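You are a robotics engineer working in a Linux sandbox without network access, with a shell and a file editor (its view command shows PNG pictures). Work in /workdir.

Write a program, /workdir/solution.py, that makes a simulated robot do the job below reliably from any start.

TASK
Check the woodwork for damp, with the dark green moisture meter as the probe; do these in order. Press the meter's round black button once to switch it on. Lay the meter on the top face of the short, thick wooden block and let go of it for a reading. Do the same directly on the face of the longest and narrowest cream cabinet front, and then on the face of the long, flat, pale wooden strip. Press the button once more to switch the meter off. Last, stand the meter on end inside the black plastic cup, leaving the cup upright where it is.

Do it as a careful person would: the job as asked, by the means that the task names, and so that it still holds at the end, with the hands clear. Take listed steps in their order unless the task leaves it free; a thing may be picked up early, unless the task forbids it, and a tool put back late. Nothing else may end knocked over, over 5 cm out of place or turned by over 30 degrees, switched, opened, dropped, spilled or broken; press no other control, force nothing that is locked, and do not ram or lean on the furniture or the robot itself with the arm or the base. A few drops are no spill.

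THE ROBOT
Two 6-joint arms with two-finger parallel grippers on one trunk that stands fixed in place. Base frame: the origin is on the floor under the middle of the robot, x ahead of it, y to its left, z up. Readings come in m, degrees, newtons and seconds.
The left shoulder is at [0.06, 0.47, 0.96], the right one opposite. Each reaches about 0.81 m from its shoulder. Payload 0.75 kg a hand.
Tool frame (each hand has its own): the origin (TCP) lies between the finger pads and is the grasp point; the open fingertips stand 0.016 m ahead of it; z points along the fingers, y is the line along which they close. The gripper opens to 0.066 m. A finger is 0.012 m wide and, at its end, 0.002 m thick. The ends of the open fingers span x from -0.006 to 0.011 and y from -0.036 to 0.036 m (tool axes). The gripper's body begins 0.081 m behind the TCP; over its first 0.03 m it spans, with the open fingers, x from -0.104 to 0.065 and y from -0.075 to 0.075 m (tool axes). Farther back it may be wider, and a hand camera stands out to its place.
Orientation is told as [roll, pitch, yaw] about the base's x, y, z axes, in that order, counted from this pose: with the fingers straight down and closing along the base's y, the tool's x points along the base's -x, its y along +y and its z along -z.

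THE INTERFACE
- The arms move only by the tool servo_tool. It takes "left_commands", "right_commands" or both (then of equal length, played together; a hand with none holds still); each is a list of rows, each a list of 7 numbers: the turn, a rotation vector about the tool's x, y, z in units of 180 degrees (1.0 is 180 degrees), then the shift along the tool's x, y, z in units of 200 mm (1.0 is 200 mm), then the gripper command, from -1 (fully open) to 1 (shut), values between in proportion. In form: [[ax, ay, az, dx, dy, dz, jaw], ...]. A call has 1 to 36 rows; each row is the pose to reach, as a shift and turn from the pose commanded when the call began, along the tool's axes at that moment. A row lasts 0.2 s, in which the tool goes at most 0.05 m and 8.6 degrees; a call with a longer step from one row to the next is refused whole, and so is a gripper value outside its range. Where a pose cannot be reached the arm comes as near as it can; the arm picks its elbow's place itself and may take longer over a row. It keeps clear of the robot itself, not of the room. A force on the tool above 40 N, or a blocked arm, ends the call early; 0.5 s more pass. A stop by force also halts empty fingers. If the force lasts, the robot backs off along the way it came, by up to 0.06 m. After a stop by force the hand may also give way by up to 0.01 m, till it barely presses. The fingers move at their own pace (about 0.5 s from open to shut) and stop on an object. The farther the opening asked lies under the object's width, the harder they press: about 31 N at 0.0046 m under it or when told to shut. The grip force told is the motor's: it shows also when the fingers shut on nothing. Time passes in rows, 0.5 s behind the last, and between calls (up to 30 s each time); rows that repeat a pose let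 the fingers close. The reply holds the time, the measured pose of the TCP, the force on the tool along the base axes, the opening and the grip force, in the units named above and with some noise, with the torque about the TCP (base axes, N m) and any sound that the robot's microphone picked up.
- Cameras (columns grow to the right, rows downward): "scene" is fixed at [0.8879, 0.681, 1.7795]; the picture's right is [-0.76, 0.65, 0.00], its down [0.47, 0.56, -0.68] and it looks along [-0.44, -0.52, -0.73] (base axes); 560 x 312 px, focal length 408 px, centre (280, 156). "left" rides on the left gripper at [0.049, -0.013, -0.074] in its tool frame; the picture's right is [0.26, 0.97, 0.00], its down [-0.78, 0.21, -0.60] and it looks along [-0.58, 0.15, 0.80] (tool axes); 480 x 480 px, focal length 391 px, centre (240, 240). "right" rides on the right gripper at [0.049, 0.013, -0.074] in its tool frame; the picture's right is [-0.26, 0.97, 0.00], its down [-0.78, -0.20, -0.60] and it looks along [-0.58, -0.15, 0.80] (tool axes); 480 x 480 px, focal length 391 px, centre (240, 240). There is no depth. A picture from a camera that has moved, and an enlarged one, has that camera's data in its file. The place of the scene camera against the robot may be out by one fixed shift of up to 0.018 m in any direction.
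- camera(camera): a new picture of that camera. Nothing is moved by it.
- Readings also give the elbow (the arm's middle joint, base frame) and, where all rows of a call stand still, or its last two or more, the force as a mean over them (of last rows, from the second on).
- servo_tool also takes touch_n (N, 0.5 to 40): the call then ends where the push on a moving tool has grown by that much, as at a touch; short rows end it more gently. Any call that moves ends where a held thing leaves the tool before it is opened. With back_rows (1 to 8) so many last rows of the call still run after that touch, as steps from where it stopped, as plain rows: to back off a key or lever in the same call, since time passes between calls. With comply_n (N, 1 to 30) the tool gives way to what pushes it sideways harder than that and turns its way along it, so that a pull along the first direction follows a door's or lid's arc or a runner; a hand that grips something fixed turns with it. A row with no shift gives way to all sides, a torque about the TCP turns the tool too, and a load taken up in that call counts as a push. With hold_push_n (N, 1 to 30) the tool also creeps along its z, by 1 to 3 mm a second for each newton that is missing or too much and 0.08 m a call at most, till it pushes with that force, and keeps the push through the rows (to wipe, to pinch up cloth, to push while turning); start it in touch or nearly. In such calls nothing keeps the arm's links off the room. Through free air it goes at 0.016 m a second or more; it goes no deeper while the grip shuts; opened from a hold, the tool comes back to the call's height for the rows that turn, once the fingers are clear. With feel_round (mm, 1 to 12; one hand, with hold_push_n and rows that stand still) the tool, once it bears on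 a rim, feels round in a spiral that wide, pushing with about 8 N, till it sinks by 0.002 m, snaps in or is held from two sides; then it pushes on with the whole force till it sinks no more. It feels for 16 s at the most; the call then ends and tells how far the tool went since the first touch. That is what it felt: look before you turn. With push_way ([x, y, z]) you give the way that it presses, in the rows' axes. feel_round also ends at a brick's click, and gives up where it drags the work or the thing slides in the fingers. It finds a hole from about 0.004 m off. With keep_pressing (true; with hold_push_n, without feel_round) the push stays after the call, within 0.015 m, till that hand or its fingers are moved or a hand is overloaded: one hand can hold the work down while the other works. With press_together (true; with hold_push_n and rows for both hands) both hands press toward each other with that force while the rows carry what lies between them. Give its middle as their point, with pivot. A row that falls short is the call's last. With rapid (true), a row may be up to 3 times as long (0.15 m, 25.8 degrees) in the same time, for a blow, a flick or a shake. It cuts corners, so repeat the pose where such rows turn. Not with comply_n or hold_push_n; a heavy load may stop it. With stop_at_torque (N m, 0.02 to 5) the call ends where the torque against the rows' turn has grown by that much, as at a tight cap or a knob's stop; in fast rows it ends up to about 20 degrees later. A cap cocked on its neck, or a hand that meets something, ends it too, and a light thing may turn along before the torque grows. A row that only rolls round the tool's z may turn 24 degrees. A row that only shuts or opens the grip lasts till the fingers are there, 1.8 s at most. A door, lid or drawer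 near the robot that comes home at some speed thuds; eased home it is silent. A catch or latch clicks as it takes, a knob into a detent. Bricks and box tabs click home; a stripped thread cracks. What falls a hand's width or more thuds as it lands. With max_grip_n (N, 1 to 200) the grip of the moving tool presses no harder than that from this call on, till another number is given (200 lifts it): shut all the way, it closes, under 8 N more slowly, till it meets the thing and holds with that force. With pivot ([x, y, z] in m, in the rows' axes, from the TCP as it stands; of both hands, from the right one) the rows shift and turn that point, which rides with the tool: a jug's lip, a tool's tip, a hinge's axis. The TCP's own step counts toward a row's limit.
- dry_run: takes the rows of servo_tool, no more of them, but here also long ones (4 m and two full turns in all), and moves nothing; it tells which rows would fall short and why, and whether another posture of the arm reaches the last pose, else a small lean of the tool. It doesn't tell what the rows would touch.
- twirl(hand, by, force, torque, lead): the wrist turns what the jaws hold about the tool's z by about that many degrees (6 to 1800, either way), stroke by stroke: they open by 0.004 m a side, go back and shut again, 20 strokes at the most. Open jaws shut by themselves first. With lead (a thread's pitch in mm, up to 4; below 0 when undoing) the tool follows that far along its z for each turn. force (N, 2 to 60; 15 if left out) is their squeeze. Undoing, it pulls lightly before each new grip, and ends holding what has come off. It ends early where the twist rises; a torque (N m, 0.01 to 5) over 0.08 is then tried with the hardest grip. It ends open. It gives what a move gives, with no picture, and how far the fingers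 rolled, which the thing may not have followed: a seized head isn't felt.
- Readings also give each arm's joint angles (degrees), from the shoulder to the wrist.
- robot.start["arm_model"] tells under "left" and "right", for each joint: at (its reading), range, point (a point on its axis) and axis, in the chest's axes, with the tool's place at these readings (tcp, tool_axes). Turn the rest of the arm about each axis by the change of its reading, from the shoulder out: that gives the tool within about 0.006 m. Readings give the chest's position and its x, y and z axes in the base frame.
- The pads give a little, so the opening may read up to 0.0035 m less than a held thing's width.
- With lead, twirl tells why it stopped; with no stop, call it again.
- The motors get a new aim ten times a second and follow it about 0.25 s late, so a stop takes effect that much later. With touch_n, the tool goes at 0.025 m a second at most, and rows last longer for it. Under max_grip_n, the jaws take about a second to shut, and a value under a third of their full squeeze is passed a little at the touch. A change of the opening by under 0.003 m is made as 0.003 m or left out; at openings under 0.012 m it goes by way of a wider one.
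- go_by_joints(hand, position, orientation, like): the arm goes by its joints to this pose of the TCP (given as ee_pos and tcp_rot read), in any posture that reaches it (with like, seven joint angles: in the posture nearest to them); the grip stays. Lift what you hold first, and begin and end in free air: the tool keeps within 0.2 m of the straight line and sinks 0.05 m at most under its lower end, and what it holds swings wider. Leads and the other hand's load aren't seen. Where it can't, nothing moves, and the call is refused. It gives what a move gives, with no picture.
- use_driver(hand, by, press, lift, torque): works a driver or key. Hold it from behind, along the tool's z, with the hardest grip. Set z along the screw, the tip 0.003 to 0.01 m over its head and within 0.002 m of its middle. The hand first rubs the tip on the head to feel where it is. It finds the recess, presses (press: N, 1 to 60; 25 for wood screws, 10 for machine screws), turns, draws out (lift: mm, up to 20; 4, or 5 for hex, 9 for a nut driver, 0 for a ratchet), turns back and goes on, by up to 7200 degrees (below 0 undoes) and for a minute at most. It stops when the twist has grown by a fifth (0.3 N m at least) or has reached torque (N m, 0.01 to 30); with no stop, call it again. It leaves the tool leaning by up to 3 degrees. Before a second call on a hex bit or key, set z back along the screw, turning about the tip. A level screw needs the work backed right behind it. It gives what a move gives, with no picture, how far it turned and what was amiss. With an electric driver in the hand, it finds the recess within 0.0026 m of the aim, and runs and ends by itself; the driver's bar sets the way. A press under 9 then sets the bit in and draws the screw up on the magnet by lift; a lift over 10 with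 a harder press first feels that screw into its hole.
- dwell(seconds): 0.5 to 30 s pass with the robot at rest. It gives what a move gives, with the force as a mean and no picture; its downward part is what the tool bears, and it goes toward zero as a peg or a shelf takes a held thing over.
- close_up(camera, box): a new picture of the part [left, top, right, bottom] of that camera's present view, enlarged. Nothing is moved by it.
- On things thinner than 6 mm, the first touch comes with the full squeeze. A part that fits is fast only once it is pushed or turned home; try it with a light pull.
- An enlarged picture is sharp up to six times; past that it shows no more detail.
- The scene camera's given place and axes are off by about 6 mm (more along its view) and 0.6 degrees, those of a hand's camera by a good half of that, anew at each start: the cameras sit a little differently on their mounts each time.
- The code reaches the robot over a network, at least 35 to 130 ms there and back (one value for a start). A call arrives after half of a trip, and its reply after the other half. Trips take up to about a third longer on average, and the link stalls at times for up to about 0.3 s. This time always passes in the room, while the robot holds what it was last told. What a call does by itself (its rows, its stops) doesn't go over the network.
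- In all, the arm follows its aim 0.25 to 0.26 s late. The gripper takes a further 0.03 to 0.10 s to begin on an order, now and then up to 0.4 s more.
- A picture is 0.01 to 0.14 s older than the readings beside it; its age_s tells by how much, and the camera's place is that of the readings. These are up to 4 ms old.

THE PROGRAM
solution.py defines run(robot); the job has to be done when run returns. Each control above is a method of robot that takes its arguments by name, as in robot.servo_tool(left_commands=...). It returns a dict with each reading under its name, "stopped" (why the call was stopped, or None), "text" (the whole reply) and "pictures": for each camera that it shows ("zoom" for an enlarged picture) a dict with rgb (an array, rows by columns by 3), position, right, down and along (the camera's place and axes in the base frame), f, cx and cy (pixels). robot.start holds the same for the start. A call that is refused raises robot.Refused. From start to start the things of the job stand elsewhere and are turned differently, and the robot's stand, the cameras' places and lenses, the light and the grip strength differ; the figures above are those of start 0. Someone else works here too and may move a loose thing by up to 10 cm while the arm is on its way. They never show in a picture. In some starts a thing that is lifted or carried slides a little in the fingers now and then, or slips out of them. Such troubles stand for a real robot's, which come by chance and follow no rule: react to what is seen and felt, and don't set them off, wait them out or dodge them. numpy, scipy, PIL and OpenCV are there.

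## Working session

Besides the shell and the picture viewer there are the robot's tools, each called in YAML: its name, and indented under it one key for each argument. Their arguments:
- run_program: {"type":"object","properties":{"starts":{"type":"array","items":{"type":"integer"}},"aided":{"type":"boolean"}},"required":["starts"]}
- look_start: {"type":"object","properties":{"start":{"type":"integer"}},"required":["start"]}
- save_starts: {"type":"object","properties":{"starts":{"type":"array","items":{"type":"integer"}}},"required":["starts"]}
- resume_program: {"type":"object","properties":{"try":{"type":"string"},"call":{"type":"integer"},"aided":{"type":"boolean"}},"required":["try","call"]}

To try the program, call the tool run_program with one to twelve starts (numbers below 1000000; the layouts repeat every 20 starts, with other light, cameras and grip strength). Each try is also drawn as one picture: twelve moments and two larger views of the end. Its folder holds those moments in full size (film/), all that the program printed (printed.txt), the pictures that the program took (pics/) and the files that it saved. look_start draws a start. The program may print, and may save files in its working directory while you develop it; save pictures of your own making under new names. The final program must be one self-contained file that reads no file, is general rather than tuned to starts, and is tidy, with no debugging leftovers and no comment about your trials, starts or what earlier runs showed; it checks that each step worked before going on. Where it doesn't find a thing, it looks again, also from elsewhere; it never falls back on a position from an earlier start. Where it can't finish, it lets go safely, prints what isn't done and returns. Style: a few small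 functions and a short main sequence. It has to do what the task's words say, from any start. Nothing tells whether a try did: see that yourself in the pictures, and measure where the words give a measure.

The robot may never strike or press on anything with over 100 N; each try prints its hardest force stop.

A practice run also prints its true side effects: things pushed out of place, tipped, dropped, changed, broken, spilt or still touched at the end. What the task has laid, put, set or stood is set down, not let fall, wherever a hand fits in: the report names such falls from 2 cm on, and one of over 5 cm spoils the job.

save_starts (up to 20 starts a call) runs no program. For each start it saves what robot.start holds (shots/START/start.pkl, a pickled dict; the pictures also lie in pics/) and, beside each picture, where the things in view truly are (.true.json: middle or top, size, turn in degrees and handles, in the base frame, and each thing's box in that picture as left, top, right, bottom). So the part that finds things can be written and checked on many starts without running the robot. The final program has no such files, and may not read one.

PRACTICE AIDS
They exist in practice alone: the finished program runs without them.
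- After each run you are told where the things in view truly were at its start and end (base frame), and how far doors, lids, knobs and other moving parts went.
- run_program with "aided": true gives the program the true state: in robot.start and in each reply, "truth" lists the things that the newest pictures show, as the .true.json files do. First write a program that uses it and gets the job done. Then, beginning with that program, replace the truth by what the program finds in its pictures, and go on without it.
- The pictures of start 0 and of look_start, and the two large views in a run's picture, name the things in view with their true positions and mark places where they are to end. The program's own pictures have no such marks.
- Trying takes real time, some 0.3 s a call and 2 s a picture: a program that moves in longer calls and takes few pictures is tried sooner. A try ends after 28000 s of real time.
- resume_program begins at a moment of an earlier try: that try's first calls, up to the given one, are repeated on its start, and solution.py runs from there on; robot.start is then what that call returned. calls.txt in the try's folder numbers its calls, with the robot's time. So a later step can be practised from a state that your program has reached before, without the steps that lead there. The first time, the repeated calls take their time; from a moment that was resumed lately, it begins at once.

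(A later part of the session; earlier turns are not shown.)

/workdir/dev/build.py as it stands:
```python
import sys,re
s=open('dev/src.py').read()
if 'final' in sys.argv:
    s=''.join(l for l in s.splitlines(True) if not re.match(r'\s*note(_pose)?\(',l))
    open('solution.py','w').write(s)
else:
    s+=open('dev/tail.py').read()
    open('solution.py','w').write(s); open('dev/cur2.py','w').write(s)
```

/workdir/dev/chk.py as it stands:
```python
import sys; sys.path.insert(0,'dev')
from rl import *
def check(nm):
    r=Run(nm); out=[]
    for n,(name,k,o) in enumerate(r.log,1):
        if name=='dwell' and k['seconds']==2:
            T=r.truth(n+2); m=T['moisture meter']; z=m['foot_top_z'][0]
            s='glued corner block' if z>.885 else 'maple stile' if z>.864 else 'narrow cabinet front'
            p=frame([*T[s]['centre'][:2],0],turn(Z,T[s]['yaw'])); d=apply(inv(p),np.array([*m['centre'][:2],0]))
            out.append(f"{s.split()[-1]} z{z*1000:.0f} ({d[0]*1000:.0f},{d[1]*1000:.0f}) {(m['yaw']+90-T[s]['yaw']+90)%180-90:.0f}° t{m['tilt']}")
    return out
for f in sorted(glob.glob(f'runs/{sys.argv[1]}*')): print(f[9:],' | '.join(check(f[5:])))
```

run_program:
  starts: [252,253,254,255,256,257,258,259,260,262,263,264]
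  aided: true

```text
start 252: the program ran to its end; ended at 500 s after 284 calls; force stops 0; side effects: none; picture: runs/039_start252/film.png
truly, at the start (base frame, m): moisture meter button middle [0.423, -0.27, 0.889], slid to -0.0 (shut 0.0, open 0.004); moisture meter middle [0.409, -0.273, 0.871], turned 103.0 degrees; glued corner block middle [0.723, -0.332, 0.877], turned 4.0 degrees; narrow cabinet front middle [0.405, 0.178, 0.848], turned 88.0 degrees; maple stile middle [0.418, 0.03, 0.859], turned 89.0 degrees; black plastic cup middle [0.555, -0.179, 0.887], turned 90.0 degrees; right hinge arm middle [0.316, -0.339, 0.89], turned to -0.0 degrees (shut 0.0, open 80.0)
truly, at the end (base frame, m): moisture meter button middle [0.538, -0.173, 0.889], slid to -0.0 (shut 0.0, open 0.004); moisture meter middle [0.554, -0.181, 0.903], turned -117.0 degrees; glued corner block middle [0.723, -0.332, 0.877], turned 4.0 degrees; narrow cabinet front middle [0.405, 0.178, 0.848], turned 88.0 degrees; maple stile middle [0.418, 0.03, 0.859], turned 89.0 degrees; black plastic cup middle [0.554, -0.181, 0.887], turned 89.0 degrees; right hinge arm middle [0.316, -0.339, 0.89], turned to -0.0 degrees (shut 0.0, open 80.0); left hinge arm middle [0.32, -0.72, 0.89], turned to -0.0 degrees (shut 0.0, open 80.0); plain cabinet front middle [0.526, -0.555, 0.829], turned 89.0 degrees; hinged cabinet front middle [0.553, -0.535, 0.85], turned 91.0 degrees
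truly, parts that move: moisture meter button slides from 0 (shut) to 4 (open) mm: -0 at the start, -0 to -0 on the way, -0 at the end; right hinge arm turns from 0 (shut) to 80 (open) degrees: -0 at the start, -0 to -0 on the way, -0 at the end; left hinge arm turns from 0 (shut) to 80 (open) degrees: -0 at the start, -0 to -0 on the way, -0 at the end
Trouble with the reading on its panel: the meter slipped from the fingers.

start 253: the program ran to its end; ended at 480 s after 272 calls; force stops 0; side effects: none; picture: runs/039_start253/film.png
truly, at the start (base frame, m): moisture meter button middle [0.417, -0.354, 0.889], slid to -0.0 (shut 0.0, open 0.004); moisture meter middle [0.41, -0.342, 0.871], turned 30.0 degrees; glued corner block middle [0.725, -0.338, 0.877], turned -35.0 degrees; narrow cabinet front middle [0.405, 0.128, 0.848], turned 88.0 degrees; maple stile middle [0.418, -0.02, 0.859], turned 89.0 degrees; black plastic cup middle [0.555, -0.229, 0.887], turned 90.0 degrees; right hinge arm middle [0.316, -0.389, 0.89], turned to -0.0 degrees (shut 0.0, open 80.0)
truly, at the end (base frame, m): moisture meter button middle [0.542, -0.223, 0.889], slid to -0.0 (shut 0.0, open 0.004); moisture meter middle [0.556, -0.234, 0.903], turned -131.0 degrees; glued corner block middle [0.725, -0.338, 0.877], turned -35.0 degrees; narrow cabinet front middle [0.405, 0.128, 0.848], turned 88.0 degrees; maple stile middle [0.418, -0.02, 0.859], turned 89.0 degrees; black plastic cup middle [0.555, -0.234, 0.887], turned 89.0 degrees; right hinge arm middle [0.316, -0.389, 0.89], turned to -0.0 degrees (shut 0.0, open 80.0); left hinge arm middle [0.32, -0.77, 0.89], turned to -0.0 degrees (shut 0.0, open 80.0); hinged cabinet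 front middle [0.553, -0.585, 0.85], turned 91.0 degrees; plain cabinet front middle [0.526, -0.605, 0.829], turned 89.0 degrees
truly, parts that move: moisture meter button slides from 0 (shut) to 4 (open) mm: -0 at the start, -0 to -0 on the way, -0 at the end; right hinge arm turns from 0 (shut) to 80 (open) degrees: -0 at the start, -0 to -0 on the way, -0 at the end; left hinge arm turns from 0 (shut) to 80 (open) degrees: -0 at the start, -0 to -0 on the way, -0 at the end

start 254: the program ran to its end; ended at 477 s after 269 calls; force stops 0; side effects: none; picture: runs/039_start254/film.png
truly, at the start (base frame, m): moisture meter button middle [0.419, -0.344, 0.889], slid to -0.0 (shut 0.0, open 0.004); moisture meter middle [0.411, -0.332, 0.871], turned 34.0 degrees; glued corner block middle [0.654, -0.351, 0.877], turned -153.0 degrees; narrow cabinet front middle [0.405, 0.128, 0.848], turned 88.0 degrees; maple stile middle [0.418, -0.019, 0.859], turned 89.0 degrees; black plastic cup middle [0.555, -0.228, 0.887], turned 90.0 degrees; right hinge arm middle [0.317, -0.389, 0.89], turned to -0.0 degrees (shut 0.0, open 80.0); hinged cabinet front middle [0.553, -0.585, 0.85], turned 91.0 degrees
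truly, at the end (base frame, m): moisture meter button middle [0.543, -0.222, 0.889], slid to -0.0 (shut 0.0, open 0.004); moisture meter middle [0.557, -0.233, 0.903], turned -130.0 degrees; glued corner block middle [0.654, -0.351, 0.877], turned -153.0 degrees; narrow cabinet front middle [0.405, 0.128, 0.848], turned 88.0 degrees; maple stile middle [0.418, -0.019, 0.859], turned 89.0 degrees; black plastic cup middle [0.557, -0.233, 0.887], turned 90.0 degrees; right hinge arm middle [0.317, -0.389, 0.89], turned to -0.0 degrees (shut 0.0, open 80.0); left hinge arm middle [0.321, -0.77, 0.89], turned to -0.0 degrees (shut 0.0, open 80.0); hinged cabinet front middle [0.553, -0.585, 0.85], turned 91.0 degrees; plain cabinet front middle [0.526, -0.605, 0.829], turned 89.0 degrees
truly, parts that move: moisture meter button slides from 0 (shut) to 4 (open) mm: -0 at the start, -0 to -0 on the way, -0 at the end; right hinge arm turns from 0 (shut) to 80 (open) degrees: -0 at the start, -0 to -0 on the way, -0 at the end; left hinge arm turns from 0 (shut) to 80 (open) degrees: -0 at the start, -0 to -0 on the way, -0 at the end

start 255: the program ran to its end; ended at 478 s after 274 calls; force stops 0; side effects: none; picture: runs/039_start255/film.png
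truly, at the start (base frame, m): moisture meter button middle [0.4, -0.265, 0.889], slid to -0.0 (shut 0.0, open 0.004); moisture meter middle [0.413, -0.258, 0.871], turned -63.0 degrees; glued corner block middle [0.703, -0.21, 0.877], turned -174.0 degrees; narrow cabinet front middle [0.405, 0.228, 0.848], turned 88.0 degrees; maple stile middle [0.418, 0.08, 0.859], turned 89.0 degrees; black plastic cup middle [0.555, -0.129, 0.887], turned 90.0 degrees; right hinge arm middle [0.316, -0.289, 0.89], turned to -0.0 degrees (shut 0.0, open 80.0); short cabinet front middle [0.471, 0.142, 0.829], turned 89.0 degrees
truly, at the end (base frame, m): moisture meter button middle [0.535, -0.131, 0.917], slid to -0.0 (shut 0.0, open 0.004); moisture meter middle [0.553, -0.131, 0.903], turned 90.0 degrees; glued corner block middle [0.703, -0.21, 0.877], turned -174.0 degrees; narrow cabinet front middle [0.405, 0.228, 0.848], turned 88.0 degrees; maple stile middle [0.418, 0.08, 0.859], turned 89.0 degrees; black plastic cup middle [0.554, -0.132, 0.887], turned 90.0 degrees; right hinge arm middle [0.316, -0.289, 0.89], turned to -0.0 degrees (shut 0.0, open 80.0); left hinge arm middle [0.32, -0.67, 0.89], turned to -0.0 degrees (shut 0.0, open 80.0); plain cabinet front middle [0.526, -0.505, 0.829], turned 89.0 degrees; hinged cabinet front middle [0.553, -0.485, 0.85], turned 91.0 degrees
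truly, parts that move: moisture meter button slides from 0 (shut) to 4 (open) mm: -0 at the start, -0 to -0 on the way, -0 at the end; right hinge arm turns from 0 (shut) to 80 (open) degrees: -0 at the start, -0 to -0 on the way, -0 at the end; left hinge arm turns from 0 (shut) to 80 (open) degrees: -0 at the start, -0 to -0 on the way, -0 at the end

start 256: the program ran to its end; ended at 477 s after 274 calls; force stops 0; side effects: none; picture: runs/039_start256/film.png
truly, at the start (base frame, m): moisture meter button middle [0.423, -0.358, 0.889], slid to -0.0 (shut 0.0, open 0.004); moisture meter middle [0.424, -0.344, 0.871], turned -5.0 degrees; glued corner block middle [0.734, -0.324, 0.877], turned -134.0 degrees; narrow cabinet front middle [0.405, 0.128, 0.848], turned 88.0 degrees; maple stile middle [0.418, -0.02, 0.859], turned 89.0 degrees; black plastic cup middle [0.555, -0.229, 0.887], turned 90.0 degrees; right hinge arm middle [0.316, -0.389, 0.89], turned to -0.0 degrees (shut 0.0, open 80.0)
truly, at the end (base frame, m): moisture meter button middle [0.54, -0.225, 0.889], slid to -0.0 (shut 0.0, open 0.004); moisture meter middle [0.554, -0.237, 0.903], turned -129.0 degrees; glued corner block middle [0.734, -0.324, 0.877], turned -134.0 degrees; narrow cabinet front middle [0.405, 0.128, 0.848], turned 88.0 degrees; maple stile middle [0.418, -0.02, 0.859], turned 89.0 degrees; black plastic cup middle [0.554, -0.237, 0.887], turned 90.0 degrees; right hinge arm middle [0.316, -0.389, 0.89], turned to -0.0 degrees (shut 0.0, open 80.0); left hinge arm middle [0.32, -0.77, 0.89], turned to -0.0 degrees (shut 0.0, open 80.0); hinged cabinet front middle [0.553, -0.585, 0.85], turned 91.0 degrees; plain cabinet front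 middle [0.526, -0.605, 0.829], turned 89.0 degrees
truly, parts that move: moisture meter button slides from 0 (shut) to 4 (open) mm: -0 at the start, -0 to -0 on the way, -0 at the end; right hinge arm turns from 0 (shut) to 80 (open) degrees: -0 at the start, -0 to -0 on the way, -0 at the end; left hinge arm turns from 0 (shut) to 80 (open) degrees: -0 at the start, -0 to -0 on the way, -0 at the end

start 257: the program ran to its end; ended at 478 s after 276 calls; force stops 0; side effects: none; picture: runs/039_start257/film.png
truly, at the start (base frame, m): moisture meter middle [0.514, -0.277, 0.871], turned 78.0 degrees; glued corner block middle [0.704, -0.324, 0.877], turned -171.0 degrees; narrow cabinet front middle [0.455, 0.178, 0.848], turned 88.0 degrees; maple stile middle [0.468, 0.03, 0.859], turned 89.0 degrees; black plastic cup middle [0.605, -0.179, 0.887], turned 90.0 degrees; left hinge arm middle [0.37, -0.72, 0.89], turned to -0.0 degrees (shut 0.0, open 80.0); short cabinet front middle [0.521, 0.092, 0.829], turned 89.0 degrees
truly, at the end (base frame, m): moisture meter button middle [0.586, -0.177, 0.889], slid to -0.0 (shut 0.0, open 0.004); moisture meter middle [0.604, -0.18, 0.903], turned -99.0 degrees; glued corner block middle [0.704, -0.324, 0.877], turned -171.0 degrees; narrow cabinet front middle [0.455, 0.178, 0.848], turned 88.0 degrees; maple stile middle [0.466, 0.03, 0.859], turned 88.0 degrees; black plastic cup middle [0.604, -0.18, 0.887], turned 89.0 degrees; right hinge arm middle [0.366, -0.339, 0.89], turned to -0.0 degrees (shut 0.0, open 80.0); left hinge arm middle [0.37, -0.72, 0.89], turned to -0.0 degrees (shut 0.0, open 80.0)
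truly, parts that move: left hinge arm turns from 0 (shut) to 80 (open) degrees: -0 at the start, -0 to -0 on the way, -0 at the end; right hinge arm turns from 0 (shut) to 80 (open) degrees: -0 at the start, -0 to -0 on the way, -0 at the end; moisture meter button slides from 0 (shut) to 4 (open) mm: -0 at the start, -0 to -0 on the way, -0 at the end

start 258: the program ran to its end; ended at 465 s after 267 calls; force stops 0; side effects: none; picture: runs/039_start258/film.png
truly, at the start (base frame, m): moisture meter button middle [0.428, -0.292, 0.889], slid to -0.0 (shut 0.0, open 0.004); moisture meter middle [0.416, -0.285, 0.871], turned 58.0 degrees; glued corner block middle [0.623, -0.299, 0.877], turned 165.0 degrees; narrow cabinet front middle [0.405, 0.178, 0.848], turned 88.0 degrees; maple stile middle [0.418, 0.031, 0.859], turned 89.0 degrees; black plastic cup middle [0.555, -0.178, 0.887], turned 90.0 degrees; right hinge arm middle [0.317, -0.339, 0.89], turned to -0.0 degrees (shut 0.0, open 80.0); short cabinet front middle [0.471, 0.092, 0.829], turned 89.0 degrees
truly, at the end (base frame, m): moisture meter button middle [0.536, -0.179, 0.889], slid to -0.0 (shut 0.0, open 0.004); moisture meter middle [0.553, -0.182, 0.903], turned -101.0 degrees; glued corner block middle [0.623, -0.299, 0.877], turned 165.0 degrees; narrow cabinet front middle [0.405, 0.178, 0.848], turned 88.0 degrees; maple stile middle [0.418, 0.031, 0.859], turned 89.0 degrees; black plastic cup middle [0.553, -0.182, 0.887], turned 90.0 degrees; right hinge arm middle [0.317, -0.339, 0.89], turned to -0.0 degrees (shut 0.0, open 80.0); left hinge arm middle [0.321, -0.72, 0.89], turned to -0.0 degrees (shut 0.0, open 80.0); plain cabinet front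 middle [0.526, -0.555, 0.829], turned 89.0 degrees; hinged cabinet front middle [0.553, -0.535, 0.85], turned 91.0 degrees
truly, parts that move: moisture meter button slides from 0 (shut) to 4 (open) mm: -0 at the start, -0 to -0 on the way, -0 at the end; right hinge arm turns from 0 (shut) to 80 (open) degrees: -0 at the start, -0 to -0 on the way, -0 at the end; left hinge arm turns from 0 (shut) to 80 (open) degrees: -0 at the start, -0 to -0 on the way, -0 at the end

start 259: the program ran to its end; ended at 487 s after 272 calls; force stops 0; side effects: none; picture: runs/039_start259/film.png
truly, at the start (base frame, m): moisture meter button middle [0.522, -0.256, 0.889], slid to -0.0 (shut 0.0, open 0.004); moisture meter middle [0.536, -0.256, 0.871], turned -90.0 degrees; glued corner block middle [0.754, -0.274, 0.877], turned -171.0 degrees; narrow cabinet front middle [0.405, 0.228, 0.848], turned 88.0 degrees; maple stile middle [0.418, 0.08, 0.859], turned 89.0 degrees; black plastic cup middle [0.555, -0.129, 0.887], turned 90.0 degrees; right hinge arm middle [0.316, -0.289, 0.89], turned to -0.0 degrees (shut 0.0, open 80.0); short cabinet front middle [0.471, 0.142, 0.829], turned 89.0 degrees
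truly, at the end (base frame, m): moisture meter button middle [0.533, -0.13, 0.917], slid to -0.0 (shut 0.0, open 0.004); moisture meter middle [0.55, -0.129, 0.903], turned 90.0 degrees; glued corner block middle [0.754, -0.274, 0.877], turned -171.0 degrees; narrow cabinet front middle [0.405, 0.228, 0.848], turned 88.0 degrees; maple stile middle [0.418, 0.08, 0.859], turned 89.0 degrees; black plastic cup middle [0.552, -0.129, 0.887], turned 89.0 degrees; right hinge arm middle [0.316, -0.289, 0.89], turned to -0.0 degrees (shut 0.0, open 80.0); left hinge arm middle [0.32, -0.67, 0.89], turned to -0.0 degrees (shut 0.0, open 80.0); plain cabinet front middle [0.526, -0.505, 0.829], turned 89.0 degrees; hinged cabinet front middle [0.553, -0.485, 0.85], turned 91.0 degrees
truly, parts that move: moisture meter button slides from 0 (shut) to 4 (open) mm: -0 at the start, -0 to -0 on the way, -0 at the end; right hinge arm turns from 0 (shut) to 80 (open) degrees: -0 at the start, -0 to -0 on the way, -0 at the end; left hinge arm turns from 0 (shut) to 80 (open) degrees: -0 at the start, -0 to -0 on the way, -0 at the end

start 260: the program ran to its end; ended at 453 s after 264 calls; force stops 0; side effects: none; picture: runs/039_start260/film.png
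truly, at the start (base frame, m): moisture meter button middle [0.445, -0.248, 0.889], slid to -0.0 (shut 0.0, open 0.004); moisture meter middle [0.457, -0.256, 0.871], turned -123.0 degrees; glued corner block middle [0.682, -0.27, 0.877], turned -12.0 degrees; narrow cabinet front middle [0.405, 0.228, 0.848], turned 88.0 degrees; maple stile middle [0.418, 0.08, 0.859], turned 89.0 degrees; black plastic cup middle [0.555, -0.129, 0.887], turned 90.0 degrees; right hinge arm middle [0.316, -0.289, 0.89], turned to -0.0 degrees (shut 0.0, open 80.0); short cabinet front middle [0.471, 0.142, 0.829], turned 89.0 degrees
truly, at the end (base frame, m): moisture meter button middle [0.54, -0.128, 0.917], slid to -0.0 (shut 0.0, open 0.004); moisture meter middle [0.558, -0.128, 0.903], turned 90.0 degrees; glued corner block middle [0.682, -0.27, 0.877], turned -11.0 degrees; narrow cabinet front middle [0.405, 0.228, 0.848], turned 88.0 degrees; maple stile middle [0.418, 0.08, 0.859], turned 89.0 degrees; black plastic cup middle [0.557, -0.128, 0.887], turned 90.0 degrees; right hinge arm middle [0.316, -0.289, 0.89], turned to -0.0 degrees (shut 0.0, open 80.0); left hinge arm middle [0.32, -0.67, 0.89], turned to -0.0 degrees (shut 0.0, open 80.0); plain cabinet front middle [0.526, -0.505, 0.829], turned 89.0 degrees; hinged cabinet front middle [0.553, -0.485, 0.85], turned 91.0 degrees
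truly, parts that move: moisture meter button slides from 0 (shut) to 4 (open) mm: -0 at the start, -0 to -0 on the way, -0 at the end; right hinge arm turns from 0 (shut) to 80 (open) degrees: -0 at the start, -0 to -0 on the way, -0 at the end; left hinge arm turns from 0 (shut) to 80 (open) degrees: -0 at the start, -0 to -0 on the way, -0 at the end

start 262: the program ran to its end; ended at 457 s after 267 calls; force stops 0; side effects: none; picture: runs/039_start262/film.png
truly, at the start (base frame, m): moisture meter button middle [0.598, -0.352, 0.889], slid to -0.0 (shut 0.0, open 0.004); moisture meter middle [0.584, -0.352, 0.871], turned 89.0 degrees; glued corner block middle [0.731, -0.353, 0.877], turned -73.0 degrees; narrow cabinet front middle [0.405, 0.128, 0.848], turned 88.0 degrees; maple stile middle [0.418, -0.02, 0.859], turned 89.0 degrees; black plastic cup middle [0.555, -0.229, 0.887], turned 90.0 degrees; right hinge arm middle [0.316, -0.389, 0.89], turned to -0.0 degrees (shut 0.0, open 80.0)
truly, at the end (base frame, m): moisture meter button middle [0.542, -0.221, 0.889], slid to -0.0 (shut 0.0, open 0.004); moisture meter middle [0.555, -0.233, 0.903], turned -130.0 degrees; glued corner block middle [0.731, -0.353, 0.877], turned -73.0 degrees; narrow cabinet front middle [0.405, 0.128, 0.848], turned 88.0 degrees; maple stile middle [0.418, -0.02, 0.859], turned 89.0 degrees; black plastic cup middle [0.555, -0.232, 0.887], turned 90.0 degrees; right hinge arm middle [0.316, -0.389, 0.89], turned to -0.0 degrees (shut 0.0, open 80.0); left hinge arm middle [0.32, -0.77, 0.89], turned to -0.0 degrees (shut 0.0, open 80.0); hinged cabinet front middle [0.553, -0.585, 0.85], turned 91.0 degrees; plain cabinet front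 middle [0.526, -0.605, 0.829], turned 89.0 degrees
truly, parts that move: moisture meter button slides from 0 (shut) to 4 (open) mm: -0 at the start, -0 to -0 on the way, -0 at the end; right hinge arm turns from 0 (shut) to 80 (open) degrees: -0 at the start, -0 to -0 on the way, -0 at the end; left hinge arm turns from 0 (shut) to 80 (open) degrees: -0 at the start, -0 to -0 on the way, -0 at the end

start 263: the program ran to its end; ended at 453 s after 268 calls; force stops 0; side effects: none; picture: runs/039_start263/film.png
truly, at the start (base frame, m): moisture meter button middle [0.606, -0.287, 0.889], slid to -0.0 (shut 0.0, open 0.004); moisture meter middle [0.62, -0.289, 0.871], turned -97.0 degrees; glued corner block middle [0.73, -0.3, 0.877], turned -94.0 degrees; narrow cabinet front middle [0.455, 0.178, 0.848], turned 88.0 degrees; maple stile middle [0.468, 0.03, 0.859], turned 89.0 degrees; black plastic cup middle [0.605, -0.179, 0.887], turned 90.0 degrees; right hinge arm middle [0.366, -0.339, 0.89], turned to -0.0 degrees (shut 0.0, open 80.0)
truly, at the end (base frame, m): moisture meter button middle [0.593, -0.195, 0.917], slid to -0.0 (shut 0.0, open 0.004); moisture meter middle [0.602, -0.179, 0.903], turned 150.0 degrees; glued corner block middle [0.73, -0.3, 0.877], turned -94.0 degrees; narrow cabinet front middle [0.455, 0.178, 0.848], turned 88.0 degrees; maple stile middle [0.468, 0.03, 0.859], turned 89.0 degrees; black plastic cup middle [0.602, -0.179, 0.887], turned 91.0 degrees; right hinge arm middle [0.366, -0.339, 0.89], turned to -0.0 degrees (shut 0.0, open 80.0); left hinge arm middle [0.37, -0.72, 0.89], turned to -0.0 degrees (shut 0.0, open 80.0)
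truly, parts that move: moisture meter button slides from 0 (shut) to 4 (open) mm: -0 at the start, -0 to -0 on the way, -0 at the end; right hinge arm turns from 0 (shut) to 80 (open) degrees: -0 at the start, -0 to -0 on the way, -0 at the end; left hinge arm turns from 0 (shut) to 80 (open) degrees: -0 at the start, -0 to -0 on the way, -0 at the end

start 264: the program ran to its end; ended at 467 s after 269 calls; force stops 0; side effects: none; picture: runs/039_start264/film.png
truly, at the start (base frame, m): moisture meter button middle [0.596, -0.361, 0.889], slid to -0.0 (shut 0.0, open 0.004); moisture meter middle [0.582, -0.356, 0.871], turned 70.0 degrees; glued corner block middle [0.727, -0.327, 0.877], turned 4.0 degrees; narrow cabinet front middle [0.405, 0.128, 0.848], turned 88.0 degrees; maple stile middle [0.418, -0.019, 0.859], turned 89.0 degrees; black plastic cup middle [0.555, -0.228, 0.887], turned 90.0 degrees; right hinge arm middle [0.317, -0.389, 0.89], turned to -0.0 degrees (shut 0.0, open 80.0); short cabinet front middle [0.471, 0.042, 0.829], turned 89.0 degrees
truly, at the end (base frame, m): moisture meter button middle [0.539, -0.221, 0.889], slid to -0.0 (shut 0.0, open 0.004); moisture meter middle [0.553, -0.232, 0.903], turned -130.0 degrees; glued corner block middle [0.727, -0.327, 0.877], turned 4.0 degrees; narrow cabinet front middle [0.405, 0.128, 0.848], turned 88.0 degrees; maple stile middle [0.418, -0.019, 0.859], turned 89.0 degrees; black plastic cup middle [0.553, -0.232, 0.887], turned 90.0 degrees; right hinge arm middle [0.317, -0.389, 0.89], turned to -0.0 degrees (shut 0.0, open 80.0); left hinge arm middle [0.321, -0.77, 0.89], turned to -0.0 degrees (shut 0.0, open 80.0); hinged cabinet front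 middle [0.553, -0.585, 0.85], turned 91.0 degrees; plain cabinet front middle [0.526, -0.605, 0.829], turned 89.0 degrees
truly, parts that move: moisture meter button slides from 0 (shut) to 4 (open) mm: -0 at the start, -0 to -0 on the way, -0 at the end; right hinge arm turns from 0 (shut) to 80 (open) degrees: -0 at the start, -0 to -0 on the way, -0 at the end; left hinge arm turns from 0 (shut) to 80 (open) degrees: -0 at the start, -0 to -0 on the way, -0 at the end
```

```bash
cd /workdir; cp dev/final_039.py solution.py; python3 dev/chk.py 039; grep -h "display" runs/039_*/notes.txt | awk '{printf "%s ", $4; if (NR%4==0) print ""}'; grep -h cpu runs/039_*/notes.txt | awk '{printf "%s ",$4}'
```

```text
start252 block z896 (-10,-3) -16° t0 | front z858 (-182,84) 0° t0 | front z850 (80,6) 0° t0 | stile z869 (-29,0) 0° t0
start253 block z896 (-1,1) 16° t0 | front z858 (-137,82) 1° t0 | front z850 (83,1) 1° t0 | stile z869 (15,1) 0° t0
start254 block z896 (-1,-2) -1° t0 | front z858 (-139,91) -1° t0 | front z850 (80,1) 0° t0 | stile z869 (16,1) -1° t0
start255 block z896 (-2,1) 1° t0 | front z858 (-234,89) 1° t0 | front z850 (86,6) 1° t0 | stile z869 (-72,-0) 1° t0
start256 block z896 (-0,-1) -15° t0 | front z858 (-112,79) 1° t0 | front z850 (77,4) 1° t0 | stile z869 (17,2) -1° t0
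start257 block z896 (-16,-0) -15° t0 | front z858 (-184,87) 0° t0 | front z850 (78,1) 1° t0 | stile z869 (-33,-1) 0° t0
start258 block z896 (-0,1) -1° t0 | front z858 (-173,94) -1° t0 | front z850 (78,1) 0° t0 | stile z869 (-28,-0) -1° t0
start259 block z896 (14,3) -30° t0 | front z858 (-222,93) 0° t0 | front z850 (78,-3) 1° t0 | stile z869 (-82,-1) 0° t0
start260 block z896 (-14,1) 0° t0 | front z858 (-221,83) 1° t0 | front z850 (77,2) 1° t0 | stile z869 (-73,-0) 0° t0
start262 block z896 (-0,2) 75° t0 | front z858 (-130,86) -1° t0 | front z850 (75,2) 0° t0 | stile z869 (26,-2) 0° t0
start263 block z896 (-2,2) -88° t0 | front z858 (-184,96) 1° t0 | front z850 (74,4) 0° t0 | stile z869 (-30,-1) 1° t0
start264 block z896 (-11,-1) 1° t0 | front z858 (-138,91) 2° t0 | front z850 (80,2) 0° t0 | stile z869 (16,1) -1° t0
0.95 0.26 0.16 0.97 
0.95 0.23 0.2 0.97 
0.96 0.26 0.29 0.96 
0.95 0.29 0.28 0.97 
0.95 0.35 0.23 0.97 
0.97 0.39 0.35 0.98 
0.96 0.27 0.17 0.97 
0.98 0.24 0.22 0.96 
0.94 0.25 0.29 0.95 
0.91 0.25 0.13 0.98 
0.96 0.36 0.33 0.96 
0.94 0.38 0.32 0.97 
55 57 57 55 55 57 58 56 58 56 57 57 
```

```bash
cd /workdir; python3 dev/build.py final; cmp solution.py dev/final_039.py && echo same; grep -n "truth\|open(\|pickle\|note\|print(" solution.py; grep -n "#" solution.py | grep -v "# ---"; tail -36 solution.py
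```

```text
same
961:            print(f"Trouble with {name}: {mishap}.")
981:            print(f"Not done: {', '.join(left_over[0] for left_over in steps[number:])}.")
238:    views, grain = 1, 0  # directions are complex numbers with the angle doubled, so that opposite ones are alike
294:# How far a pose may be off its guess: along, and about, the thing's own axes.
336:        if thing.colour == "wood":  # so is much else: the less the colour fits, the better the edges have to
409:        self.errors = np.zeros(9)  # of the six joint readings and of the camera's aim, in radians
448:        linked = np.eye(9)  # the wrist's errors turn the tool far more than they shift it
547:        stroke = 0.03 * gap(self.pose(), frame(self.shoulder))  # the arm is stiffer near its shoulder
578:STAND_OFF = frame([0.035, 0, -0.085])  # from here the camera has a good view of where the fingers work
596:        self.held = None  # the meter's pose in the frame of the tool that holds it
598:    # finding things
690:    # choosing poses and ways
739:    # handling the meter
848:            if support is not self.front:  # on the front's frame the meter hides nothing and can be taken in more ways
855:    # the steps
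914:        self.set_down(hand, place, over_rim - 0.011)  # fingers that open inside the cup would carry it off
919:    # where the meter may go, as (cost, pose)
        middle = self.cup.pose[:3, 3] + (self.meter.length / 2 + 0.004) * Z
        return [(0, frame(middle, turn(Z, yaw) @ turn(Y, pitch)) @ frame(-self.meter.height / 2 * Z))
                for yaw in range(0, 360, 10) for pitch in (-90, 90)]


def persist(bench, name, hand, step, *arguments):
    """Try a step until it has worked, and tell whether it has."""
    for attempt in range(6):
        try:
            if attempt:
                bench.recover(hand)
            step(*arguments)
            return True
        except (Mishap, bench.robot.Refused) as mishap:
            print(f"Trouble with {name}: {mishap}.")
    return False


def run(robot):
    bench = Bench(robot)
    left, right = bench.left, bench.right
    steps = [("finding the things", right, bench.survey),
             ("switching the meter on", right, bench.switch, right, True),
             ("the reading on the block", right, bench.lay, right, bench.block, bench.on_block),
             ("the reading on the cabinet front", right, bench.lay, right, bench.front, bench.on_frame),
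             ("the reading on its panel", left, bench.lay, left, bench.front, bench.on_panel),
             ("the reading on the strip", left, bench.lay, left, bench.strip, bench.on_strip),
             ("switching the meter off", right, bench.switch, right, False),
             ("standing the meter in the cup", right, bench.stow, right)]
    for number, (name, hand, *step) in enumerate(steps):
        done = persist(bench, name, hand, *step)
        if not done or number + 1 == len(steps) or steps[number + 1][1] is not hand:
            persist(bench, "getting the hand clear", hand, bench.park, hand)
        if not done:
            print(f"Not done: {', '.join(left_over[0] for left_over in steps[number:])}.")
            return
```

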